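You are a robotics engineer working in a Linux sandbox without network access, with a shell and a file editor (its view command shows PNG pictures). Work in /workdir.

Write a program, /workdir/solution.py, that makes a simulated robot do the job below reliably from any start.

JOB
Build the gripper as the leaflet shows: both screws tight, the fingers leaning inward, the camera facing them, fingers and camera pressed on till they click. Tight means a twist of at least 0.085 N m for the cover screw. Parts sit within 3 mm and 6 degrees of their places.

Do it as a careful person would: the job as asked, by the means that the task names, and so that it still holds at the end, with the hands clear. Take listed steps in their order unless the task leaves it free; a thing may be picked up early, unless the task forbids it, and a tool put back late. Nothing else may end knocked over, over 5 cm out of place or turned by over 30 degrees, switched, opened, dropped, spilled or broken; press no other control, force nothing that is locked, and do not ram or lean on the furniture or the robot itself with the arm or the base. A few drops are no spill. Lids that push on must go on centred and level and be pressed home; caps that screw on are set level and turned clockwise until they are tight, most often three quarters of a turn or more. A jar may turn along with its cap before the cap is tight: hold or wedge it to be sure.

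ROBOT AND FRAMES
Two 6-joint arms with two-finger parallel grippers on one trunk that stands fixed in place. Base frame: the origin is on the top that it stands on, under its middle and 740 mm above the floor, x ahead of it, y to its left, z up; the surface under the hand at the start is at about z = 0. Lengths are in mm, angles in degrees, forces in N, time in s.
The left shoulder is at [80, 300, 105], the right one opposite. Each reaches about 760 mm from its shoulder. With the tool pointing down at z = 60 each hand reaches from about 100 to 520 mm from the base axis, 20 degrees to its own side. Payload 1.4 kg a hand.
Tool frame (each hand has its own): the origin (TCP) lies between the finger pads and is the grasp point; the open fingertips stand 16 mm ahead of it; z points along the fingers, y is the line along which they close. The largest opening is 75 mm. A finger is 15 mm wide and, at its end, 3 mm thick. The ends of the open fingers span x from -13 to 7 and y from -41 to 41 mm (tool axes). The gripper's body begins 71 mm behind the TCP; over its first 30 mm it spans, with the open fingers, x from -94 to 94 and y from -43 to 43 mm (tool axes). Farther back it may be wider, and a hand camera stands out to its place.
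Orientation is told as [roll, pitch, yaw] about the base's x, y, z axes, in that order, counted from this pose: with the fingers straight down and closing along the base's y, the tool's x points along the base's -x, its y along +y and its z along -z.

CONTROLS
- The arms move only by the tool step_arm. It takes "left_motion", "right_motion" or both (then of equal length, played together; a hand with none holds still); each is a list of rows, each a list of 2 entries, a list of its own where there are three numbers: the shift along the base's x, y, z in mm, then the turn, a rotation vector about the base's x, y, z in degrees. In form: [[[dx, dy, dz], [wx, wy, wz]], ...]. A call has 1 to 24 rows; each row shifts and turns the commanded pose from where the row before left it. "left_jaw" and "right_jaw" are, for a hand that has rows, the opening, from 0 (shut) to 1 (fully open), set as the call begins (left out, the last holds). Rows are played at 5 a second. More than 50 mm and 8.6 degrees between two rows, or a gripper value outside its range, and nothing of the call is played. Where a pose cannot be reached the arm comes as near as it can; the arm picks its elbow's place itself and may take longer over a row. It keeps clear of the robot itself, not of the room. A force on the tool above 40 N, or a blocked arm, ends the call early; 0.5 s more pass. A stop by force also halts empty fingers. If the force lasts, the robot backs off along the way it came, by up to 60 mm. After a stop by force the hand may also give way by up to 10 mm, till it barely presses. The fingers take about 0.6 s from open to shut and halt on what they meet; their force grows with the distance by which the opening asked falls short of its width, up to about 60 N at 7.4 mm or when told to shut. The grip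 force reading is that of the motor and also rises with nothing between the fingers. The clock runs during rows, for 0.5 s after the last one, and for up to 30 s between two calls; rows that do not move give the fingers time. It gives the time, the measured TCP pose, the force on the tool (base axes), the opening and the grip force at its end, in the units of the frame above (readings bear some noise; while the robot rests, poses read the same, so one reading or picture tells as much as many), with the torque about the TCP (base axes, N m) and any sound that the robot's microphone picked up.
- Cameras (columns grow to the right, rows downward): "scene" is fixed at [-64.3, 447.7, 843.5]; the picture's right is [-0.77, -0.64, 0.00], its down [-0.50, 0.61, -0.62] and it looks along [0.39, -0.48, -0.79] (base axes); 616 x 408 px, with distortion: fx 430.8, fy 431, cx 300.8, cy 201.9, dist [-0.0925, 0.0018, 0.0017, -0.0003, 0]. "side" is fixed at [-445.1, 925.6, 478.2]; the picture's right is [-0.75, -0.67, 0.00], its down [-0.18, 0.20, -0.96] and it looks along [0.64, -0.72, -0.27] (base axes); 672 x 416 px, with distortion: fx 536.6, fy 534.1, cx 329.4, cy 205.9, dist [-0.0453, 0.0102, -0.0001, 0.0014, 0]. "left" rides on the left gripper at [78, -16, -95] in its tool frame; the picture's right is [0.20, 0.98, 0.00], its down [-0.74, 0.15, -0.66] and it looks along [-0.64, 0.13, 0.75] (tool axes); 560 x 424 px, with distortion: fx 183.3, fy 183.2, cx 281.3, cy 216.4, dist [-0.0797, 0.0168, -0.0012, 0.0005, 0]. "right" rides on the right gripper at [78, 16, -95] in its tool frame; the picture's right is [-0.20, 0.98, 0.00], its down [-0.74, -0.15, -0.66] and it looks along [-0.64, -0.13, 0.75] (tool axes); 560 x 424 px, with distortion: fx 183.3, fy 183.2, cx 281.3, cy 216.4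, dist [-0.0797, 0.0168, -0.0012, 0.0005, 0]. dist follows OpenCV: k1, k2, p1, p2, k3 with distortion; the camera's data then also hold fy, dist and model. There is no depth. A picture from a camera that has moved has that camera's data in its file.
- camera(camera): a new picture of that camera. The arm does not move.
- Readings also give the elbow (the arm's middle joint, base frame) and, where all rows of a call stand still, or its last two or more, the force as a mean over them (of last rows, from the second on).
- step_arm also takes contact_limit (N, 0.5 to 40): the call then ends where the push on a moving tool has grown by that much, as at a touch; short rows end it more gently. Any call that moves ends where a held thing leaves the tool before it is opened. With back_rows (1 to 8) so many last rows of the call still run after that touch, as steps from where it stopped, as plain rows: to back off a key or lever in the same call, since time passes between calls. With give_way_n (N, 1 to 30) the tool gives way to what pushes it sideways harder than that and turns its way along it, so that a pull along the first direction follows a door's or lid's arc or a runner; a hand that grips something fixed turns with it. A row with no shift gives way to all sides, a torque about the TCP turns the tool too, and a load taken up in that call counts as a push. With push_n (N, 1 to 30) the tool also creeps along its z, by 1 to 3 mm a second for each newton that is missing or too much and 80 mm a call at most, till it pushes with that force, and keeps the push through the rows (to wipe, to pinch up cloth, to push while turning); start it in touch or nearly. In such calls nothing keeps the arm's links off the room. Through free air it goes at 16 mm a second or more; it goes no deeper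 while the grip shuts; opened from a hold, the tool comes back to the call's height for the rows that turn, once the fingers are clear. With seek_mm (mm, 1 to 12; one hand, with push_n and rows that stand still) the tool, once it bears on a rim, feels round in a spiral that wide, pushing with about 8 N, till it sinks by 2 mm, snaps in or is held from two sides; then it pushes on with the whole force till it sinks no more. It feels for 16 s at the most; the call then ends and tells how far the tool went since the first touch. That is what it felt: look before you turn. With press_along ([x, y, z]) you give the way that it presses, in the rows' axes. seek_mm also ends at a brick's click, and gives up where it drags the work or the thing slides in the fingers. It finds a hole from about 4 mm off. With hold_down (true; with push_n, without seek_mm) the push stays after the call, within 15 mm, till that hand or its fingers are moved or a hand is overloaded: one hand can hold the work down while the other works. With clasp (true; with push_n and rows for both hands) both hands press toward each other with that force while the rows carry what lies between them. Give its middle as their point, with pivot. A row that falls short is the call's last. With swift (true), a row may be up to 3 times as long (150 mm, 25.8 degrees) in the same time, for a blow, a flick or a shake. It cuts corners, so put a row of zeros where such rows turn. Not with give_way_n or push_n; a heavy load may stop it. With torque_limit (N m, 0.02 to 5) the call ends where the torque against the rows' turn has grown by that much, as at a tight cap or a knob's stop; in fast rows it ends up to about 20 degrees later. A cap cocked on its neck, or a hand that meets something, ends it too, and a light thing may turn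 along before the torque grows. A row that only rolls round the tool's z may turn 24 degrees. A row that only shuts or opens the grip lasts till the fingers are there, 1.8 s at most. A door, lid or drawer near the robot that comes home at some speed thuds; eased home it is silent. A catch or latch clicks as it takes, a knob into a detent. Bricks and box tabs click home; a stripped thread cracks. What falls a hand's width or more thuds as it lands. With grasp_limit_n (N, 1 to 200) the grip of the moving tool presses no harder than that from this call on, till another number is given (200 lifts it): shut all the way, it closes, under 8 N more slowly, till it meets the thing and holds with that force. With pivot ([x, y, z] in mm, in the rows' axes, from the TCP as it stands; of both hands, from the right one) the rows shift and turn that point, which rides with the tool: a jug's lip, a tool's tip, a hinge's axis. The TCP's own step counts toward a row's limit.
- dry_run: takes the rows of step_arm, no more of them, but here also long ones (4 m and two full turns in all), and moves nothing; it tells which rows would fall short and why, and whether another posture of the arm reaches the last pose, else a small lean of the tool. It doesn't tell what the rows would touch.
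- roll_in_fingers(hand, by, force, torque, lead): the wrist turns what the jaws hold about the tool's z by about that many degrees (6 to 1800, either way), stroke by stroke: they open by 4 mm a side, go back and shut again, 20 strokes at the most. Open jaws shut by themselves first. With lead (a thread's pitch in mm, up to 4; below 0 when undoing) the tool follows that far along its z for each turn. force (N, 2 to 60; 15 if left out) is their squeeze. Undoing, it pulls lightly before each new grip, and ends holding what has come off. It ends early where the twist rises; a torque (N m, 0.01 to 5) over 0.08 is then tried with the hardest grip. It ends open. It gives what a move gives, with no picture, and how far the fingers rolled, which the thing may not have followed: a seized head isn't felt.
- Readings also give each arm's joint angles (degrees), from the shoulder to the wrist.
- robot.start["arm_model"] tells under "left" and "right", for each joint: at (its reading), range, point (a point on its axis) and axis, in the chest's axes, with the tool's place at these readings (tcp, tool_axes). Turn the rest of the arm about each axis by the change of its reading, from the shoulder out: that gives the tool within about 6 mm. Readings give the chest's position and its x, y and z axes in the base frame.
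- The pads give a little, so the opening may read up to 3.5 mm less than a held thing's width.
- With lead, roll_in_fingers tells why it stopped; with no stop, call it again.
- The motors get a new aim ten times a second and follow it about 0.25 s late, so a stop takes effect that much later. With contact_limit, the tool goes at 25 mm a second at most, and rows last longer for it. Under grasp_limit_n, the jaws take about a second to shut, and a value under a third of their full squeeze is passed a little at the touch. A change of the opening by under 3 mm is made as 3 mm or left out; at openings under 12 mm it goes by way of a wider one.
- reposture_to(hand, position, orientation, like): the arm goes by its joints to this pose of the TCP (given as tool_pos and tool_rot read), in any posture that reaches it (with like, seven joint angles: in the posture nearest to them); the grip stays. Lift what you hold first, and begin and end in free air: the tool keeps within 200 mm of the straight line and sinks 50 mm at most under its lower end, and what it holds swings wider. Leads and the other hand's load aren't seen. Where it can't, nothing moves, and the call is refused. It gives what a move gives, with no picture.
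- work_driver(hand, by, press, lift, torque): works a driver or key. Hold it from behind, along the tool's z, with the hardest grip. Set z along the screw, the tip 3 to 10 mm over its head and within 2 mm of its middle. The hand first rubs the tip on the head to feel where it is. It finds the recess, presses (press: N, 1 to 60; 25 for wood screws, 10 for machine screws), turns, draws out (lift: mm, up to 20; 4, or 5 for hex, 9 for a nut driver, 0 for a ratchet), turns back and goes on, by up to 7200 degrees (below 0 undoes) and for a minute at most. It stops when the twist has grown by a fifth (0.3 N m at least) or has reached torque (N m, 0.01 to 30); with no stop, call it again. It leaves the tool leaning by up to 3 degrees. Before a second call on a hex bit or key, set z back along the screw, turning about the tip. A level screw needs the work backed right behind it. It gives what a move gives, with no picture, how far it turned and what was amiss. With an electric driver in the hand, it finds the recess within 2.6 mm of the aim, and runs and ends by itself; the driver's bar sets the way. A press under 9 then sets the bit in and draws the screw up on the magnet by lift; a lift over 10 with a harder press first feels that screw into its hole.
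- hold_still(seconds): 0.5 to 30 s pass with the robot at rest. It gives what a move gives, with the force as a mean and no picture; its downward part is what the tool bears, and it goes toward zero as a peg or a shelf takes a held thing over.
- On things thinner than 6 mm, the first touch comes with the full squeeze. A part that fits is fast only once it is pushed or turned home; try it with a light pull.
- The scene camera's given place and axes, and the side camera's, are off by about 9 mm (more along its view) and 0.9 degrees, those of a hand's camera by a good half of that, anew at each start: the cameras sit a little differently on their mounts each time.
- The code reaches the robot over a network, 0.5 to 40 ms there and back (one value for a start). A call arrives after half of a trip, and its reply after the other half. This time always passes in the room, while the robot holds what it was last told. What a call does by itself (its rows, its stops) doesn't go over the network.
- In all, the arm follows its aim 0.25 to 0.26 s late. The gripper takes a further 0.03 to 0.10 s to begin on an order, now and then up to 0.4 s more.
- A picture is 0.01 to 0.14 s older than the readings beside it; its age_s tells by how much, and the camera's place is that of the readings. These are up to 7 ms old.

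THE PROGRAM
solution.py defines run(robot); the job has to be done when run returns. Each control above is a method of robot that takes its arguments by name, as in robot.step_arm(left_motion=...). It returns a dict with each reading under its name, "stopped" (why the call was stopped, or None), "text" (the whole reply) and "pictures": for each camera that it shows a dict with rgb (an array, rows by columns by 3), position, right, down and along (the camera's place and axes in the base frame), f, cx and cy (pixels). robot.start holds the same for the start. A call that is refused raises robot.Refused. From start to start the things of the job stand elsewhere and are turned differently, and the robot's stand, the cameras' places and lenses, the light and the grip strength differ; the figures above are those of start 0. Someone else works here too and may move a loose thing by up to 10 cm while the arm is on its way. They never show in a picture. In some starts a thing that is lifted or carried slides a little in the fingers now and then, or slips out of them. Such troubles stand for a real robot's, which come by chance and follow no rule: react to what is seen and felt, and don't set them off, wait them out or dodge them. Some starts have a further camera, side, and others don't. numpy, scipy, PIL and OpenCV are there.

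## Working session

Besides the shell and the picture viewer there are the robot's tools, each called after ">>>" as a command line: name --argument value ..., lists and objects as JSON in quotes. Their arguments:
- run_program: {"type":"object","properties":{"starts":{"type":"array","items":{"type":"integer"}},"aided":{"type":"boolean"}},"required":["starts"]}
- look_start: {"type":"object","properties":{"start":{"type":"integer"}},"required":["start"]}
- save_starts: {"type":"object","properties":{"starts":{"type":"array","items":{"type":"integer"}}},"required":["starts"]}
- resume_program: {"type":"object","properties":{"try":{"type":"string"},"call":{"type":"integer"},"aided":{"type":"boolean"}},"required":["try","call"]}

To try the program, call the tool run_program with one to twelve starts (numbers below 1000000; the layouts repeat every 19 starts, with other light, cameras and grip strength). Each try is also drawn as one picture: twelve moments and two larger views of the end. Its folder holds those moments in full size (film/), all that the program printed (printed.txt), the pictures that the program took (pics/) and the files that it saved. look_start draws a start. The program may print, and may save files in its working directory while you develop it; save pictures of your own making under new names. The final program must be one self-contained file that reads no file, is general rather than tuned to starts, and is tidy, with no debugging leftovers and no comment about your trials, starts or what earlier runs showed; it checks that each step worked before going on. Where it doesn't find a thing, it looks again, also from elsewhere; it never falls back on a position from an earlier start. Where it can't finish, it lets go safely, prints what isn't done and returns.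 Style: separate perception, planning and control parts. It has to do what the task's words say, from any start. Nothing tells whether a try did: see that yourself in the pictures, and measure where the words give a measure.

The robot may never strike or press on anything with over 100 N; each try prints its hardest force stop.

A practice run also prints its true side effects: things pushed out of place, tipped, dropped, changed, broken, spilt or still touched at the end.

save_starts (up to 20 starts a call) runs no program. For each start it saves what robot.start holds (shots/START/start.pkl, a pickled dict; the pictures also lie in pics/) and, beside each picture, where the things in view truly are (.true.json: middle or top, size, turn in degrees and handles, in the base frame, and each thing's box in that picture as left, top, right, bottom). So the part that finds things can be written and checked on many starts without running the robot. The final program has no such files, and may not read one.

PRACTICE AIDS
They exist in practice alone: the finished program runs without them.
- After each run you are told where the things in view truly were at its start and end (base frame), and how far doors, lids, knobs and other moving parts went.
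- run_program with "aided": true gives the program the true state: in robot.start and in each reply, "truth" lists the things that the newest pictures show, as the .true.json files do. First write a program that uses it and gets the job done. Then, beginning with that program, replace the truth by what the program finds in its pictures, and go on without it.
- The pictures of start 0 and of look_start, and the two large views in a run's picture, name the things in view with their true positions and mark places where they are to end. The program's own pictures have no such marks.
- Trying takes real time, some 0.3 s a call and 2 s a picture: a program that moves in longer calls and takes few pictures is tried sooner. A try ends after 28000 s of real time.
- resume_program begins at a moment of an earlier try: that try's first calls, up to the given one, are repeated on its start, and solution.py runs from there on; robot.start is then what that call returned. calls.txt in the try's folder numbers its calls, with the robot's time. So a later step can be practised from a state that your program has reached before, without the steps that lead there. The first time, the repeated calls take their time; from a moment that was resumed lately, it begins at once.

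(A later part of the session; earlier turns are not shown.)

```bash
cd /workdir; cat src/a_geometry.py src/b_shape.py src/c_parts.py
```

```text
"""Builds the gripper of the leaflet with two soft arms and their hand cameras.

Parts of the program: geometry, shapes, perception, planning, control, the job.
Lengths are in mm and angles in degrees unless a name says otherwise.
"""
import copy
import itertools
from dataclasses import dataclass, field
from functools import partial

import cv2
import numpy as np
from scipy import ndimage
from scipy.spatial.transform import Rotation

# ----------------------------------------------------------------------------
# Geometry
# ----------------------------------------------------------------------------

EX, EY, EZ = np.eye(3)
TOOL_DOWN = np.diag([-1.0, 1.0, -1.0])
norm = np.linalg.norm


def rot(vector):
    """Rotation matrix of a rotation vector."""
    return cv2.Rodrigues(np.radians(np.asarray(vector, float)))[0]


def rotvec(matrix):
    return Rotation.from_matrix(matrix).as_rotvec(degrees=True)


def frame(rotation=None, place=None):
    pose = np.eye(4)
    if rotation is not None:
        pose[:3, :3] = rotation
    if place is not None:
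        pose[:3, 3] = place
    return pose


def upright(x, y, z, yaw=0.0):
    return frame(rot([0, 0, yaw]), [x, y, z])


def shift(vector):
    return frame(None, vector)


def inv(pose):
    return frame(pose[:3, :3].T, -pose[:3, :3].T @ pose[:3, 3])


def apply(pose, points):
    return np.asarray(points, float) @ pose[:3, :3].T + pose[:3, 3]


def nudge(step):
    """The small motion given by a shift and a rotation vector."""
    return frame(rot(step[3:]), step[:3])


def as_step(pose):
    return np.r_[pose[:3, 3], rotvec(pose[:3, :3])]


def turned_about(point, vector):
    matrix = rot(vector)
    return frame(matrix, point - matrix @ point)


def skew(v):
    return np.array([[0, -v[2], v[1]], [v[2], 0, -v[0]], [-v[1], v[0], 0]])


def adjoint(pose):
    """Carries a small motion from the axes of pose into those of its parent."""
    matrix = np.zeros((6, 6))
    matrix[:3, :3] = matrix[3:, 3:] = pose[:3, :3]
    matrix[:3, 3:] = np.radians(skew(pose[:3, 3]) @ pose[:3, :3])
    return matrix


def unit(v):
    v = np.asarray(v, float)
    return v / (norm(v, axis=-1, keepdims=True) + 1e-12)


def orthonormal(matrix):
    u, _, v = np.linalg.svd(matrix)
    return u @ v


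def wrap(angle, period=360.0):
    return (angle + period / 2) % period - period / 2


def yaw_of(pose):
    return np.degrees(np.arctan2(pose[1, 0], pose[0, 0]))


def angle_between(a, b):
    return np.degrees(np.arccos(np.clip(unit(a) @ unit(b), -1, 1)))


# ----------------------------------------------------------------------------
# Shapes
# ----------------------------------------------------------------------------

def ring(outline, z):
    outline = np.asarray(outline, float)
    return np.c_[outline, np.full(len(outline), z)]


def oblong(length, width, radius=0.0, at=(0, 0)):
    """Anticlockwise outline of a rectangle with round corners."""
    points = []
    for k, (sx, sy) in enumerate([(1, 1), (-1, 1), (-1, -1), (1, -1)]):
        for a in np.radians(90 * k + (np.linspace(0, 90, 4) if radius else np.zeros(1))):
            points.append([sx * (length / 2 - radius) + radius * np.cos(a),
                           sy * (width / 2 - radius) + radius * np.sin(a)])
    return np.array(points) + at


def disc(diameter, at=(0, 0), sides=16):
    a = np.arange(sides) * 2 * np.pi / sides
    return diameter / 2 / np.cos(np.pi / sides) ** 0.5 * np.c_[np.cos(a), np.sin(a)] + at


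class Shape:
    """A solid made of lofts and holes, kept as signed triangles and as edges."""

    def __init__(self):
        self._triangles, self._edges = [], []

    @classmethod
    def joined(cls, posed):
        """One shape made of several that are only shifted."""
        whole = cls()
        for shape, pose in posed:
            by = pose[:3, 3]
            whole._triangles += [(a + by, b + by, c + by, *rest) for a, b, c, *rest in shape._triangles]
            whole._edges += [(a + by, b + by, *rest) for a, b, *rest in shape._edges]
        return whole

    def prism(self, outline, bottom, top, **options):
        return self.loft([ring(outline, bottom), ring(outline, top)], **options)

    def loft(self, rings, kind="solid", paint=0, soft=(), mute=(), pose=None):
        """Adds a body through the rings, from the lowest up.

        kind is solid, boss (stands on another body), pocket, bore, or cover (only hides).
        The creases of the soft rings are blunt; mute rings give no edges at all.
        """
        rings = np.array(rings, float)
        up = EZ
        if pose is not None:
            rings, up = apply(pose, rings), pose[:3, 2]
        ahead = np.roll(rings, -1, axis=1)
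        sides = unit(np.cross(ahead[1:] - rings[:-1], rings[1:] - ahead[:-1]))
        hollow = kind in ("pocket", "bore")
        if hollow:
            sides = -sides
        under = up if kind in ("boss", "pocket") else -up
        count = rings.shape[1]
        for k, i in itertools.product(range(len(rings) - 1), range(count)):
            self._triangles.append((rings[k, i], ahead[k, i], ahead[k + 1, i], sides[k, i], 1))
            self._triangles.append((rings[k, i], ahead[k + 1, i], rings[k + 1, i], sides[k, i], 1))
        caps = [(rings[-1], up, -1 if hollow else 1)]
        if kind != "boss":
            caps.append((rings[0], under, -1 if kind == "bore" else 1))
        for points, normal, sign in caps:
            for b, c in zip(points[1:-1], points[2:]):
                winding = np.sign(np.cross(b - points[0], c - points[0]) @ up)
                self._triangles.append((points[0], b, c, normal, sign * winding))
        if kind == "cover":
            return self
        faces = [np.tile(under, (count, 1)), *sides, np.tile(up, (count, 1))]
        for k, i in itertools.product(range(len(rings)), range(count)):
            if k not in mute:
                self._edges.append((rings[k, i], ahead[k, i], faces[k][i], faces[k + 1][i], k in soft, paint))
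            if k + 1 < len(rings):
                self._edges.append((rings[k, i], rings[k + 1, i], sides[k, i - 1], sides[k, i], False, paint))
        return self

    def finish(self, spacing=1.5):
        a, b, c, self.normal, self.sign = map(np.array, zip(*self._triangles))
        self.corners = np.stack([a, b, c], 1)
        self.low, self.high = self.corners.min((0, 1)), self.corners.max((0, 1))
        self.middle = (self.low + self.high) / 2
        self.radius = norm(self.high - self.low) / 2
        self.start, self.end, first, second, soft, paint = map(np.array, zip(*self._edges))
        length = norm(self.end - self.start, axis=1)
        counts = np.maximum(1, np.round(length / spacing)).astype(int)
        self.edge = np.repeat(np.arange(len(counts)), counts)
        self.along = np.concatenate([(np.arange(n) + 0.5) / n for n in counts])
        k = self.edge
        self.point = self.start[k] + (self.end - self.start)[k] * self.along[:, None]
        self.tangent = unit(self.end - self.start)[k]
        self.length = (length / counts)[k]
        self.first, self.second, self.soft, self.paint = first[k], second[k], soft[k], paint[k]
        self.crease = (self.first * self.second).sum(1) < np.cos(np.radians(35))
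        return self

    def hides(self, eye, points, spare=0.0):
        """Which of the points lie behind this body as seen from eye, or within spare of being so."""
        rays = points - eye
        distance = norm(rays, axis=1)
        near = norm(np.cross(rays, self.middle - eye), axis=1) < (self.radius + spare) * distance
        hidden = np.zeros(len(points), bool)
        if not near.any():
            return hidden
        corners = self.corners - eye
        height = (corners[:, 0] * self.normal).sum(1)
        front = height < -1e-6
        corners = corners[front]
        walls = np.cross(corners, np.roll(corners, -1, axis=1))
        walls *= np.sign((walls[:, 0] * corners[:, 2]).sum(1))[:, None, None]
        rays = (rays * (1 - 0.4 / distance)[:, None])[near]
        if spare:
            aside = spare * unit(np.cross(rays, [0.3, 0.5, 0.8]))
            above = np.cross(unit(rays), aside)
            rays = np.vstack([rays + aside, rays - aside, rays + above, rays - above])
        rays = rays.astype(np.float32)
        inside = rays @ (self.normal[front] / height[front, None]).T.astype(np.float32) > 1
        for k in range(3):
            inside &= rays @ walls[:, k].T.astype(np.float32) > 0
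        behind = inside.astype(np.float32) @ self.sign[front].astype(np.float32) > 0.5
        hidden[near] = behind.reshape(-1, near.sum()).any(0)
        return hidden


# ----------------------------------------------------------------------------
# The parts, and where the leaflet puts them
# ----------------------------------------------------------------------------

WOOD, DARK, PALE, BLUE, TEAL, GOLD, ORANGE, RED, BLACK = range(9)
TRAY, RIM, LID = 52.05, 62.55, 66.5
FORWARD = frame(rot([90, 0, 0]))


def chamfered(length, width, bottom, top, chamfer, at=(0, 0), radius=0.0):
    outline = oblong(length, width, radius, at)
    return [ring(outline, bottom), ring(outline, top - chamfer),
            ring(oblong(length - 2 * chamfer, width - 2 * chamfer, 0.6 * radius, at), top)]


def eared_outline():
    body, ear = oblong(124, 63, 4), oblong(22, 80, 5.7)
    return np.vstack([body[:4], [[11, 31.5]], ear[:8], [[-11, 31.5]], body[4:12],
                      [[-11, -31.5]], ear[8:], [[11, -31.5]], body[12:]])


def housing_shape():
    shape = Shape().prism(oblong(159.1, 121.2, at=(0, 9.05)), 0, 8, paint=PALE, mute=(0,))
    for x, y in itertools.product((70, -70), (60.05, -41.95)):
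        shape.prism(disc(8.5, (x, y), 12), 8, 12, kind="boss", paint=DARK, soft=(1,))
    shape.prism(eared_outline(), 20.1, RIM, paint=PALE)
    shape.prism(oblong(111, 47.8), TRAY, RIM, kind="pocket", paint=PALE, soft=(0,))
    shape.prism(oblong(40.55, 24.6), 25, TRAY, kind="pocket", paint=PALE, mute=(0,))
    for k in (1, -1):
        shape.prism(disc(6.3, (0, 32 * k), 12), RIM - 10, RIM, kind="pocket", paint=PALE, mute=(0,))
        shape.prism(disc(4.1, (50 * k, 27.5 * k), 8), RIM, RIM + 3.3, kind="boss", paint=PALE, soft=(0, 1))
    shape.prism(oblong(22.15, 18.25, at=(0, 53)), 20.1, TRAY, paint=PALE)
    shape.prism(oblong(14.3, 8.35, at=(0, 53)), 30, TRAY, kind="pocket", paint=PALE, mute=(0,))
    return shape.finish(2.5)


def motor_shape():
    shape = Shape().prism(oblong(40, 24.2, 1.5), 0, 27, paint=DARK)
    shape.prism(disc(14.2), 27, 28.2, kind="boss", paint=PALE, soft=(0,))
    shape.loft(chamfered(6.1, 6.1, 28.2, 38, 1.25), kind="boss", paint=PALE, soft=(1,))
    return shape.finish(1.2)


def pinion_shape():
    tooth = np.array([[9.55, -1.42], [12, -1.46], [14, -0.55], [14, 0.55], [12, 1.46], [9.55, 1.42]])
    outline = np.vstack([tooth @ rot([0, 0, 30 * k])[:2, :2].T for k in range(12)])
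    return Shape().prism(outline, 0, 8.9, paint=GOLD).prism(oblong(6.4, 6.4), 0, 8.9, kind="bore", paint=GOLD).finish(1)


def rack_shape():
    """Its origin lies under the peg."""
    outline = [[-54, -23.5], [8, -23.5], [8, 8.05], [-8, 8.05], [-8, -14.45]]
    for x in -14 - 2 * np.pi * np.arange(7):
        outline += [[x + 2.3, -14.45], [x + 0.67, -10.03], [x - 0.67, -10.03], [max(x - 2.3, -54), -14.45]]
    shape = Shape().prism(outline, 0, 9.9, paint=BLUE)
    return shape.loft(chamfered(10, 12, 9.9, 28, 1.5), kind="boss", paint=BLUE, soft=(1,)).finish(1.2)


def cover_shape():
    shape = Shape().prism(eared_outline(), 0, 3.9, paint=PALE)
    for k in (1, -1):
        for outline in (disc(6.7, (0, 32 * k), 12), disc(4.7, (50 * k, 27.5 * k), 10), oblong(30.9, 13, at=(36 * k, 0))):
            shape.prism(outline, 0, 3.9, kind="bore", paint=PALE)
    knob = [ring(disc(d, sides=24), z) for d, z in ((21.9, 3.9), (21.9, 14.6), (20, 16))]
    return shape.loft(knob, kind="boss", paint=PALE, soft=(0, 1, 2)).finish(2)


def screw_shape():
    shape = Shape().loft([ring(disc(d), z) for d, z in ((4.8, 0), (5.9, 0.6), (5.9, 12))], paint=BLACK, soft=(0, 1, 2))
    shape.loft([ring(disc(d), z) for d, z in ((9.9, 12), (9.9, 17.5), (9, 18))], paint=BLACK, soft=(1, 2))
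    return shape.prism(disc(5.2), 15, 18, kind="pocket", paint=BLACK, mute=(0,), soft=(1,)).finish(0.8)


def finger_shape():
    """Its origin lies under its socket, and it leans toward -x."""
    foot = oblong(20, 22.1)
    shape = Shape().loft([ring(foot, 0), ring(foot, 18.1), ring(oblong(10, 16, at=(-19, 0)), 46.5)], paint=DARK)
    return shape.prism(oblong(6, 10, at=(-19, 0)), 46.5, 60, kind="boss", paint=DARK).finish(1.2)


def tip_shape():
    return Shape().loft(chamfered(14, 18, 0, 23, 2, radius=2), paint=ORANGE, soft=(1, 2)).finish(1)


def post_shape():
    return Shape().loft(chamfered(14, 8, 0, 85, 1.2), paint=PALE, soft=(1,)).finish(1.5)


def camera_shape():
    """Its lens looks along -y."""
    shape = Shape().loft(chamfered(42, 24, 0, 34, 1.5, radius=3), paint=TEAL, soft=(1, 2))
    return shape.prism(disc(17.6, (0, 20.2)), 12, 20, kind="boss", paint=DARK, soft=(1,), pose=FORWARD).finish(1.2)


def holder_shape():
    return Shape().prism(oblong(170, 60), 0, 26, paint=PALE).finish(3)


def box(length, width, bottom, top, at=(0, 0)):
    return np.array([[at[0] - length / 2, at[1] - width / 2, bottom], [at[0] + length / 2, at[1] + width / 2, top]])


@dataclass(eq=False)
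class Kind:
    """A sort of thing. It looks the same when turned by period."""
    name: str
    shape: Shape
    colour: int
    period: float
    boxes: list
    count: int = 1


HOUSING = Kind("housing", housing_shape(), PALE, 360,
               [box(159, 121, 0, 8, (0, 9)), box(22, 18, 20, TRAY, (0, 53)), box(124, 63, 8, TRAY)]
               + [box(124, 7.6, TRAY, RIM, (0, 27.7 * k)) for k in (1, -1)]
               + [box(6.5, 63, TRAY, RIM, (58.75 * k, 0)) for k in (1, -1)]
               + [box(22, 9, 20, RIM, (0, 35.5 * k)) for k in (1, -1)]
               + [box(4, 4, RIM, RIM + 3.3, (50 * k, 27.5 * k)) for k in (1, -1)]
               + [box(8.5, 8.5, 8, 12, at) for at in itertools.product((70, -70), (60, -42))])
HOLDER = Kind("tool holder", holder_shape(), PALE, 180, [box(170, 60, 0, 26)])
MOTOR = Kind("motor", motor_shape(), DARK, 180, [box(40, 24, 0, 27), box(6, 6, 27, 38)])
PINION = Kind("pinion", pinion_shape(), GOLD, 90, [box(28, 14, 0, 9), box(14, 28, 0, 9), box(23, 23, 0, 9)])
RACK = Kind("toothed slide", rack_shape(), BLUE, 360,
            [box(62, 13.5, 0, 10, (-23, -16.75)), box(16, 31.5, 0, 10, (0, -7.75)), box(10, 12, 10, 28)], 2)
COVER = Kind("cover", cover_shape(), PALE, 180, [box(124, 63, 0, 4), box(22, 80, 0, 4), box(20, 20, 4, 16)])
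SCREW = Kind("screw", screw_shape(), BLACK, 0, [box(5, 5, 0, 12), box(9, 9, 12, 18)], 2)
FINGER = Kind("finger", finger_shape(), DARK, 360,
              [box(20, 22, 0, 20), box(23, 21.5, 20, 29, (-4, 0)), box(20, 20, 29, 38, (-10.5, 0)),
               box(17, 18, 38, 46.5, (-16, 0)), box(6, 10, 46.5, 60, (-19, 0))], 2)
TIP = Kind("fingertip", tip_shape(), ORANGE, 180, [box(14, 18, 0, 23)], 2)
POST = Kind("camera post", post_shape(), PALE, 180, [box(14, 8, 0, 85)])
CAMERA = Kind("camera", camera_shape(), TEAL, 360, [box(42, 24, 0, 34), box(17, 8, 11.5, 29, (0, -16))])


KEY = Kind("key", Shape().prism(oblong(16, 56), 92, 106, paint=RED).finish(2), RED, 180, [box(20, 60, 88, 108), box(8, 8, 22, 88)])


JAW_PROFILE = np.array([[15.5, -4.3, 0, 2.75], [0.5, -17.9, 0, 5.3], [-11.3, -28.9, 0.8, 7.5],
                        [-31.5, -47.5, 2.1, 15.8], [-50.5, -67.6, 3.5, 24], [-64, -94, 3.5, 25], [-74, -94, 3.5, 25]])
JAW_FRONT = 6.6


def jaw_shape(side):
    """The robot's own finger on that side of the tool, the jaws being shut."""
    rings = [ring((np.array([[JAW_FRONT, inner], [JAW_FRONT, outer], [rear, outer], [rear, inner]]) * [1, side])[::side], z)
             for z, rear, inner, outer in JAW_PROFILE[::-1]]
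    return Shape().loft(rings[2:], paint=DARK, mute=(0, 1, 2, 3)).loft(rings[:3], kind="cover").finish(1.5)


JAWS = {side: jaw_shape(side) for side in (1, -1)}
PALM = Shape().prism(oblong(102, 90, at=(-44, 0)), -100, -56).prism(disc(64, (-44, 0), 8), -200, -100).finish(50)
```

```bash
cd /workdir; cat src/d_arm.py src/e_vision.py
```

```text
# ----------------------------------------------------------------------------
# Planning: the arms, what they may touch, and their paths
# ----------------------------------------------------------------------------

JOINTS = [0, 1, 3, 4, 5, 6]


def tool_axes(yaw, pitch=0.0, roll=0.0):
    """The tool's axes when it heads along yaw, its fingers swung forward by pitch."""
    return rot([0, 0, yaw]) @ rot([0, -pitch, 0]) @ rot([roll, 0, 0]) @ TOOL_DOWN


class Chain:
    """Forward and inverse kinematics of one arm, for many postures at once."""

    def __init__(self, model, chest):
        self.at = np.array(model["at"])[JOINTS]
        self.low, self.high = np.array(model["range"])[JOINTS].T
        self.low[2] = max(self.low[2], 20.0)
        self.point = apply(chest, np.array(model["point"])[JOINTS])
        self.axis = unit(np.array(model["axis"])[JOINTS]) @ chest[:3, :3].T
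        self.tool = chest @ frame(orthonormal(np.array(model["tool_axes"]).T), model["tcp"])
        self.cross = np.array([skew(a) for a in self.axis])
        self.foot = self.point[0] * [1, 1, 0]

    def corrected(self, footing, error):
        """The same arm on another footing, its joints being off their readings by error."""
        twin = copy.copy(self)
        twin.at, twin.tool = self.at - error, footing @ self.tool
        twin.point, twin.axis = apply(footing, self.point), self.axis @ footing[:3, :3].T
        twin.cross = np.array([skew(a) for a in twin.axis])
        return twin

    def links(self, q):
        """Tool poses, and the points and axes of the joints."""
        turn = np.radians(np.atleast_2d(q) - self.at)[..., None, None]
        moves = np.zeros(turn.shape[:2] + (4, 4))
        moves[..., :3, :3] = np.eye(3) + np.sin(turn) * self.cross + (1 - np.cos(turn)) * (self.cross @ self.cross)
        moves[..., :3, 3] = self.point - (moves[..., :3, :3] @ self.point[..., None])[..., 0]
        moves[..., 3, 3] = 1
        for k in range(1, 6):
            moves[:, k] = moves[:, k - 1] @ moves[:, k]
        points = (moves[..., :3, :3] @ self.point[..., None])[..., 0] + moves[..., :3, 3]
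        return moves[:, 5] @ self.tool, points, (moves[..., :3, :3] @ self.axis[..., None])[..., 0]

    def pose(self, q):
        return self.links(q)[0][0]

    def rates(self, q, point):
        """For each joint, the shift of a point on the tool and the tool's turn, per degree."""
        _, (points,), (axes,) = self.links(q)
        return np.c_[np.radians(np.cross(axes, point - points)), axes]

    def guess(self, poses):
        reach = poses[:, :3, 3] - 130 * poses[:, :3, 2] - 44 * poses[:, :3, 0] - self.foot
        bearing = np.degrees(np.arctan2(reach[:, 1], reach[:, 0]))
        heading = np.degrees(np.arctan2(-poses[:, 0, 1], poses[:, 1, 1]))
        q = np.tile([0.0, 15, 90, 55, 90, 0], (len(poses), 1))
        q[:, 0] = bearing * self.axis[0, 2]
        q[:, 5] = wrap(heading - bearing) * self.axis[5, 2]
        return q

    def solve(self, poses, start=None):
        """Joint angles for the poses, and by how many degrees they keep off their limits."""
        poses = np.asarray(poses).reshape(-1, 4, 4)
        q = self.guess(poses) if start is None else np.array(np.broadcast_to(start, (len(poses), 6)))
        todo = np.arange(len(poses))
        for _ in range(25):
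            tool, points, axes = self.links(q[todo])
            turn = np.cross(tool[:, :3, :3], poses[todo, :3, :3], axis=1).sum(2) / 2
            error = np.c_[poses[todo, :3, 3] - tool[:, :3, 3], 200 * turn]
            far = np.abs(error).max(1) > 0.01
            todo = todo[far]
            if not len(todo):
                break
            rows = np.concatenate([np.cross(axes, tool[:, None, :3, 3] - points), 200 * axes], 2)[far]
            step = np.linalg.solve(rows @ rows.transpose(0, 2, 1) + 20 * np.eye(6), rows @ error[far, :, None])
            step = np.degrees(step[..., 0])
            q[todo] += step * np.minimum(1, 25 / np.abs(step).max(1, keepdims=True))
            q[todo] = np.clip(q[todo], self.low - 8, self.high + 8)
        room = np.minimum(q - self.low, self.high - q).min(1)
        room[todo] = -99
        return q, room


def line_of_balls(a, b, radius, gap):
    count = int(norm(np.subtract(b, a)) / gap) + 2
    return np.c_[np.linspace(a, b, count), np.full(count, radius)]


def jaw_balls():
    """Balls that fill the finger on the tool's +y side when the jaws are shut."""
    balls = []
    for z in (14, 11, 7, 2, -4, -12, -21, -32, -44, -58):
        rear, inner, outer = (np.interp(-z, -JAW_PROFILE[:, 0], column) for column in JAW_PROFILE.T[1:])
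        r, y = (outer - inner) / 2, (outer + inner) / 2
        balls.append(line_of_balls([JAW_FRONT - 0.85 * r, y, z], [rear + r, y, z], r, max(4.5, 1.7 * r)))
    return np.vstack(balls + [[[-86, 13, -66, 13], [-3, 13, -64, 12]]])


JAW_BALLS = jaw_balls()


def hand_balls(opening, lens):
    """Balls that fill the hand; those far from the fingertips are grown by a margin."""
    jaw = JAW_BALLS + [0, opening / 2, 0, 0]
    lens = lens + [8, 0, -9]
    balls = np.vstack([line_of_balls([x, -36, -85], [x, 36, -85], 17, 30) for x in (-12, -45, -78)]
                      + [line_of_balls([-44, 0, -115], [-44, 0, -175], 31, 35), [[-78, 0, -115, 24], [*lens, 20]],
                         line_of_balls(lens, [-15, 0, -122], 8, 16), jaw, jaw * [1, -1, 1, 1]])
    balls[:, 3] += 0.05 * np.maximum(norm(balls[:, [0, 2]] - [0, 15], axis=1) - 12, 0)
    return balls


def part_balls(kind, pose):
    """Balls that fill a held part."""
    balls = []
    for low, high in kind.boxes:
        counts = np.ceil((high - low) / np.clip((high - low).min(), 8, 14)).astype(int)
        cell = (high - low) / counts
        centres = low + cell * (np.array(list(np.ndindex(*counts))) + 0.5)
        balls.append(np.c_[apply(pose, centres), np.full(len(centres), 0.42 * norm(cell))])
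    return np.vstack(balls)


def carried(poses, balls):
    """The balls as each of the poses places them."""
    centres = balls[:, :3] @ poses[:, :3, :3].transpose(0, 2, 1) + poses[:, None, :3, 3]
    return np.concatenate([centres, np.broadcast_to(balls[:, 3:], centres.shape[:2] + (1,))], 2)


class Boxes:
    """Obstacles as boxes, each given by a pose and two opposite corners."""

    def __init__(self, boxes):
        self.into = np.array([inv(pose @ shift(np.add(low, high) / 2)) for pose, low, high in boxes], np.float32)
        self.half = np.array([np.subtract(high, low) / 2 for _, low, high in boxes], np.float32)

    def gap(self, balls):
        """Distance of each ball from the nearest box."""
        centres = balls[..., :3].reshape(-1, 3).astype(np.float32)
        local = (centres @ self.into[:, :3, :3].reshape(-1, 3).T).reshape(len(centres), -1, 3) + self.into[:, :3, 3]
        beyond = np.abs(local) - self.half
        outside = np.maximum(beyond, 0)
        distance = np.sqrt(np.einsum("nbk,nbk->nb", outside, outside)) + np.minimum(beyond.max(2), 0)
        return distance.min(1).reshape(balls.shape[:-1]) - balls[..., 3]


def gap_to_segment(balls, a, b):
    """Distance of balls (postures by balls) from one segment for each posture."""
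    span, offset = (b - a)[:, None], balls[..., :3] - a[:, None]
    t = np.clip((offset * span).sum(2) / (span * span).sum(2), 0, 1)
    return norm(offset - t[..., None] * span, axis=2) - balls[..., 3]


# ----------------------------------------------------------------------------
# Perception: pictures, and shapes laid over them
# ----------------------------------------------------------------------------

def ramp(value, zero, one):
    return np.clip((value - zero) / (one - zero), 0, 1)


def sample(image, pixels):
    flat = pixels.reshape(-1, 2).astype(np.float32)
    rows = np.pad(flat, ((0, -len(flat) % 1000 or 1000), (0, 0))).reshape(-1, 1000, 2)
    values = cv2.remap(image, rows, None, cv2.INTER_LINEAR, borderMode=cv2.BORDER_REPLICATE)
    return values.reshape((-1,) + image.shape[2:])[:len(flat)].reshape(pixels.shape[:-1] + image.shape[2:])


class Picture:
    """One picture of a hand camera, with the postures and openings that go with it."""

    def __init__(self, data, hand, postures, openings):
        self.hand, self.postures, self.openings = hand, postures, openings
        self.rgb = data["rgb"].astype(np.float32)
        self.size = np.array(self.rgb.shape[1::-1])
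        self.focal, self.centre = np.array([data["f"], data["fy"]]), np.array([data["cx"], data["cy"]])
        self.distortion = data["dist"]
        self.eye = None
        self.view = None
        self._maps = {}

    def project(self, points):
        depth = np.maximum(points[..., 2], 1e-3)
        x, y = np.clip(points[..., 0] / depth, -3, 3), np.clip(points[..., 1] / depth, -3, 3)
        k1, k2, p1, p2, k3 = self.distortion
        r2 = x * x + y * y
        gain = 1 + r2 * (k1 + r2 * (k2 + r2 * k3))
        return self.centre + self.focal * np.stack([x * gain + 2 * p1 * x * y + p2 * (r2 + 2 * x * x),
                                                    y * gain + 2 * p2 * x * y + p1 * (r2 + 2 * y * y)], -1)

    def shows(self, points, border=4):
        pixels = self.project(points)
        return (points[..., 2] > 15) & ((pixels > border) & (pixels < self.size - 1 - border)).all(-1)

    def colour(self, colour):
        """How much each pixel looks like that colour; the hand's own body tells what grey is."""
        if colour not in self._maps:
            smooth = cv2.GaussianBlur(self.rgb, (0, 0), 0.7)
            logs = np.log(smooth + 10)
            height, width = logs.shape[:2]
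            body = slice(int(0.91 * height), height - 3), slice(int(0.42 * width), int(0.58 * width))
            red, blue = (c - np.median(c[body]) for c in (logs[..., 0] - logs[..., 1], logs[..., 2] - logs[..., 1]))
            warmth, tint = 1.96 * red - 3.11 * blue, np.abs(0.85 * red + 0.53 * blue)
            wood = ramp(warmth, 0.45, 0.7) * ramp(warmth, 1.9, 1.6) * ramp(tint, 0.1, 0.06)
            level = smooth[..., 1] / np.median(smooth[..., 1][wood > 0.5] if wood.max() > 0.5 else 140)
            wood *= ramp(level, 0.25, 0.35)
            grey = (1 - wood) * ramp(warmth, 1.2, 0.9) * ramp(warmth, -1.0, -0.6) * ramp(tint, 0.22, 0.14)
            maps = {WOOD: wood, DARK: grey * ramp(level, 0.95, 0.7), PALE: grey * ramp(level, 0.35, 0.55),
                    BLUE: ramp(blue, 0.15, 0.3) * ramp(red, -0.05, -0.15),
                    TEAL: ramp(red, -0.15, -0.35) * ramp(blue + 0.2 * red, 0.15, 0.05),
                    GOLD: ramp(blue, -0.36, -0.5) * ramp(red + 0.3 * blue, 0.25, 0.15),
                    ORANGE: ramp(red, 0.3, 0.45) * ramp(blue, -0.2, -0.32) * ramp(red + 0.3 * blue, 0.15, 0.25),
                    RED: ramp(red, 0.3, 0.5) * ramp(blue, -0.32, -0.2)}
            plain = ramp(np.hypot(red, blue), 0.4, 0.3)
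            maps[BLACK] = plain * ramp(level + 0.25 * wood, 0.75, 0.5)
            maps[DARK] = np.maximum(maps[DARK], plain * ramp(level, 0.4, 0.3))
            self._maps.update({name: value.astype(np.float32) for name, value in maps.items()})
        return self._maps[colour]

    def slopes(self):
        """The squared colour gradients xx, xy and yy."""
        if "slopes" not in self._maps:
            smooth = cv2.GaussianBlur(self.rgb, (0, 0), 0.9)
            gx, gy = cv2.Sobel(smooth, -1, 1, 0) / 8, cv2.Sobel(smooth, -1, 0, 1) / 8
            self._maps["slopes"] = np.dstack([(gx * gx).sum(2), (gx * gy).sum(2), (gy * gy).sum(2)])
        return self._maps["slopes"]

    def own_hand(self):
        """The jaws and the palm, each with its pose as this camera sees it."""
        half = self.openings[self.hand] / 2
        return [(jaw, self.eye @ shift([0, side * half, 0])) for side, jaw in JAWS.items()] + [(PALM, self.eye)]

    def clear(self):
        """Where the hand does not stand in the way."""
        if "clear" not in self._maps:
            covered = np.zeros(self.rgb.shape[:2], np.uint8)
            steps = np.linspace(0, 1, 6)[:, None, None, None]
            for shape, pose in self.own_hand():
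                corners = apply(pose, shape.corners)
                rims = corners + steps * (np.roll(corners, -1, axis=1) - corners)
                for rim in self.project(rims).transpose(1, 2, 0, 3).reshape(len(corners), -1, 2):
                    cv2.fillPoly(covered, [np.clip(rim, -4000, 4000).astype(np.int32)], 1)
            self._maps["clear"] = 1 - cv2.dilate(covered, np.ones((7, 7))).astype(np.float32)
        return self._maps["clear"]


class Outline:
    """The edges of a shape that a picture should show, the shape being posed in the camera's axes."""

    def __init__(self, picture, shape, pose, others=(), most=None):
        self.picture, self.shape = picture, shape
        eye = inv(pose)[:3, 3]
        toward = eye - shape.point
        first, second = (toward * shape.first).sum(1) > 0, (toward * shape.second).sum(1) > 0
        k = np.flatnonzero((first != second) | (first & shape.crease))
        stride = 1 if most is None else len(k) // most + 1
        k = k[::stride]
        k = k[picture.shows(apply(pose, shape.point[k]))]
        k = k[~shape.hides(eye, shape.point[k])]
        self.possible = max(len(k), 1)
        for other, its_pose in others:
            k = k[~other.hides(inv(its_pose)[:3, 3], apply(inv(its_pose) @ pose, shape.point[k]), spare=1.2)]
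        self.index, self.rim = k, (first != second)[k]
        self.point, self.paint = shape.point[k], shape.paint[k]
        self.outward = (shape.first + shape.second)[k]
        self.share = stride * shape.length[k] * np.where(shape.soft[k] & ~self.rim, 0.15, 1)
        self.place(pose)

    def place(self, pose):
        self.pose = pose
        self.pixel = self.picture.project(apply(pose, self.point))
        along = self.flow(self.shape.tangent[self.index])
        self.normal = unit(along[:, ::-1] * [-1, 1])
        self.normal *= np.where((self.flow(self.outward) * self.normal).sum(1) < 0, -1, 1)[:, None]
        self.weight = norm(along, axis=1) * self.share

    def flow(self, motion):
        """Pixels moved for a motion of the points, given in the shape's axes."""
        return (self.picture.project(apply(self.pose, self.point + 0.05 * motion)) - self.pixel) / 0.05

    def gradient(self):
        """How a small motion of the shape moves each edge across itself."""
        by_shift = np.stack([(self.flow(axis) * self.normal).sum(1) for axis in np.eye(3)], 1)
        return np.c_[by_shift, np.radians(np.cross(self.point, by_shift))]

    def bias(self):
        """The covariance of what blur and shading may feign: a small shape's distance and tilt above all."""
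        middle = np.average(self.point, 0, self.weight)
        extent = np.average(((self.pixel - np.average(self.pixel, 0, self.weight)) ** 2).sum(1), 0, self.weight) + 10
        ray = middle - inv(self.pose)[:3, 3]
        along = np.outer(ray, ray)
        bias = np.zeros((6, 6))
        bias[:3, :3] = along * (20 / extent) ** 2 + np.eye(3) * (ray @ ray) * (0.15 / self.picture.focal[0]) ** 2
        bias[3:, 3:] = (np.eye(3) - along / (ray @ ray)) * (500 / extent) ** 2 + np.eye(3) * 50 / extent
        return adjoint(shift(middle)) @ bias @ adjoint(shift(middle)).T

    def edge_score(self, moved=0.0):
        xx, xy, yy = np.moveaxis(sample(self.picture.slopes(), self.pixel + moved), -1, 0)
        nx, ny = self.normal.T
        across = np.maximum(xx * nx * nx + 2 * xy * nx * ny + yy * ny * ny, 0)
        across, lengthwise = np.sqrt(across), np.sqrt(np.maximum(xx + yy - across, 0))
        return ((across - lengthwise) / (across + lengthwise + 8)) @ self.weight / (self.weight.sum() + 5)

    def colour_score(self, moved=0.0, gap=1.5, contrast=1.0):
        """The mean of the right colour just inside the rim, less that just outside."""
        total = 0.0
        for paint in np.unique(self.paint[self.rim]):
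            k = self.rim & (self.paint == paint)
            pixels, colour = (self.pixel + moved)[..., k, :], self.picture.colour(paint)
            inside, outside = (sample(colour, pixels + side * gap * self.normal[k]) for side in (-1, 1))
            total = total + (inside - contrast * outside) @ self.weight[k]
        return total / (self.weight[self.rim].sum() + 5)

    def find_edges(self, reach):
        """Distance in pixels to the likeliest edge near each point, and its sharpness."""
        steps = np.arange(-reach - 1, reach + 1.01, 0.5)
        line = self.pixel[:, None] + steps[:, None] * self.normal[:, None]
        beside = 0.7 * (self.normal[:, ::-1] * [1, -1])[:, None]
        profile = sum(cv2.remap(self.picture.rgb, (line + k * beside).astype(np.float32), None, cv2.INTER_CUBIC,
                                borderMode=cv2.BORDER_REPLICATE) for k in (-1, 0, 1)) / 3
        slope = norm(profile[:, 2:] - profile[:, :-2], axis=2) / np.sqrt(3)
        before, middle, after = slope[:, :-2], slope[:, 1:-1], slope[:, 2:]
        steps = steps[2:-2]
        merit = ((middle >= before) & (middle > after)) * np.sqrt(middle) * np.exp(-(steps / reach) ** 2)
        best = np.arange(len(merit)), merit.argmax(1)
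        a, b, c = before[best], middle[best], after[best]
        offset = steps[best[1]] + 0.25 * (a - c) / np.minimum(a - 2 * b + c, -1e-6)
        return np.clip(offset, -reach, reach), (merit[best] > 0) * b * b / (b * b + 36)


@dataclass
class Fit:
    """A shape fitted to a picture: its pose, what the edges tell about it, and how well they agree."""
    pose: np.ndarray
    information: np.ndarray
    pull: np.ndarray
    agreement: float
    score: float
    length: float
    bare: float


EDGE_WEIGHT = 3.0


def best_shift(outline, reach):
    """The pose, moved across the view by up to reach pixels, that suits the picture best."""
    pose = outline.pose
    centre = apply(pose, outline.point).mean(0)
    first = unit(np.cross(EY, centre))
    ways = np.array([first, np.cross(unit(centre), first)]) @ pose[:3, :3]
    flows = np.array([outline.flow(way) for way in ways])
    scale = norm(flows, axis=2).mean(1)
    steps = np.linspace(-reach, reach, 2 * int(min(reach, 14)) + 1)
    grid = np.stack(np.meshgrid(steps, steps), -1).reshape(-1, 2)
    moved = np.tensordot(grid / scale, flows, 1)
    score = outline.edge_score(moved) + 0.5 * outline.colour_score(moved) - 0.04 * (grid ** 2).sum(1) / reach ** 2
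    return pose @ shift(grid[score.argmax()] / scale @ ways)


def fit_shape(picture, shape, expected, doubt, others=(), start=None):
    """Lays a shape on the edges of a picture; doubt is the covariance of its expected pose."""
    pose = expected if start is None else start
    outline = Outline(picture, shape, pose, others, most=250)
    if outline.weight.sum() < 15:
        return None
    slope = outline.gradient()
    reach = 3 * np.sqrt(np.percentile(((slope @ doubt) * slope).sum(1), 75))
    if reach > 2:
        pose = best_shift(outline, min(reach, 28))
    stiffness = np.linalg.inv(doubt + 1e-6 * np.eye(6))
    reaches = [5, 4, 3] * int(reach > 6) + [3, 2.5] * int(reach > 2) + [2, 2, 1.5, 1.5]
    for turn, reach in enumerate(reaches):
        if turn % 3 == 0:
            outline = Outline(picture, shape, pose, others)
            if outline.weight.sum() < 15:
                return None
        outline.place(pose)
        offset, sharpness = outline.find_edges(reach)
        slope, step, away = outline.gradient(), np.zeros(6), as_step(inv(expected) @ pose)
        for _ in range(4):
            miss = offset - slope @ step
            weight = EDGE_WEIGHT * outline.weight * sharpness / (1 + (miss / (0.3 * reach)) ** 2) ** 2
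            information = (slope * weight[:, None]).T @ slope
            step = np.linalg.solve(information + stiffness, slope.T @ (weight * offset) - stiffness @ away)
        pose = pose @ nudge(step)
    miss = offset - slope @ step
    outline.place(pose)
    length = outline.weight.sum()
    agreement = (outline.weight * ramp(sharpness, 0.05, 0.3) * ramp(np.abs(miss), 0.8, 0.4)).sum() / length
    score = outline.edge_score() + 0.5 * outline.colour_score()
    trust = np.linalg.inv(np.eye(6) * (1 + weight.sum() / 600) + information @ outline.bias())
    return Fit(pose, trust @ information, trust @ slope.T @ (weight * miss), agreement, score, length,
               len(outline.index) / outline.possible)
```

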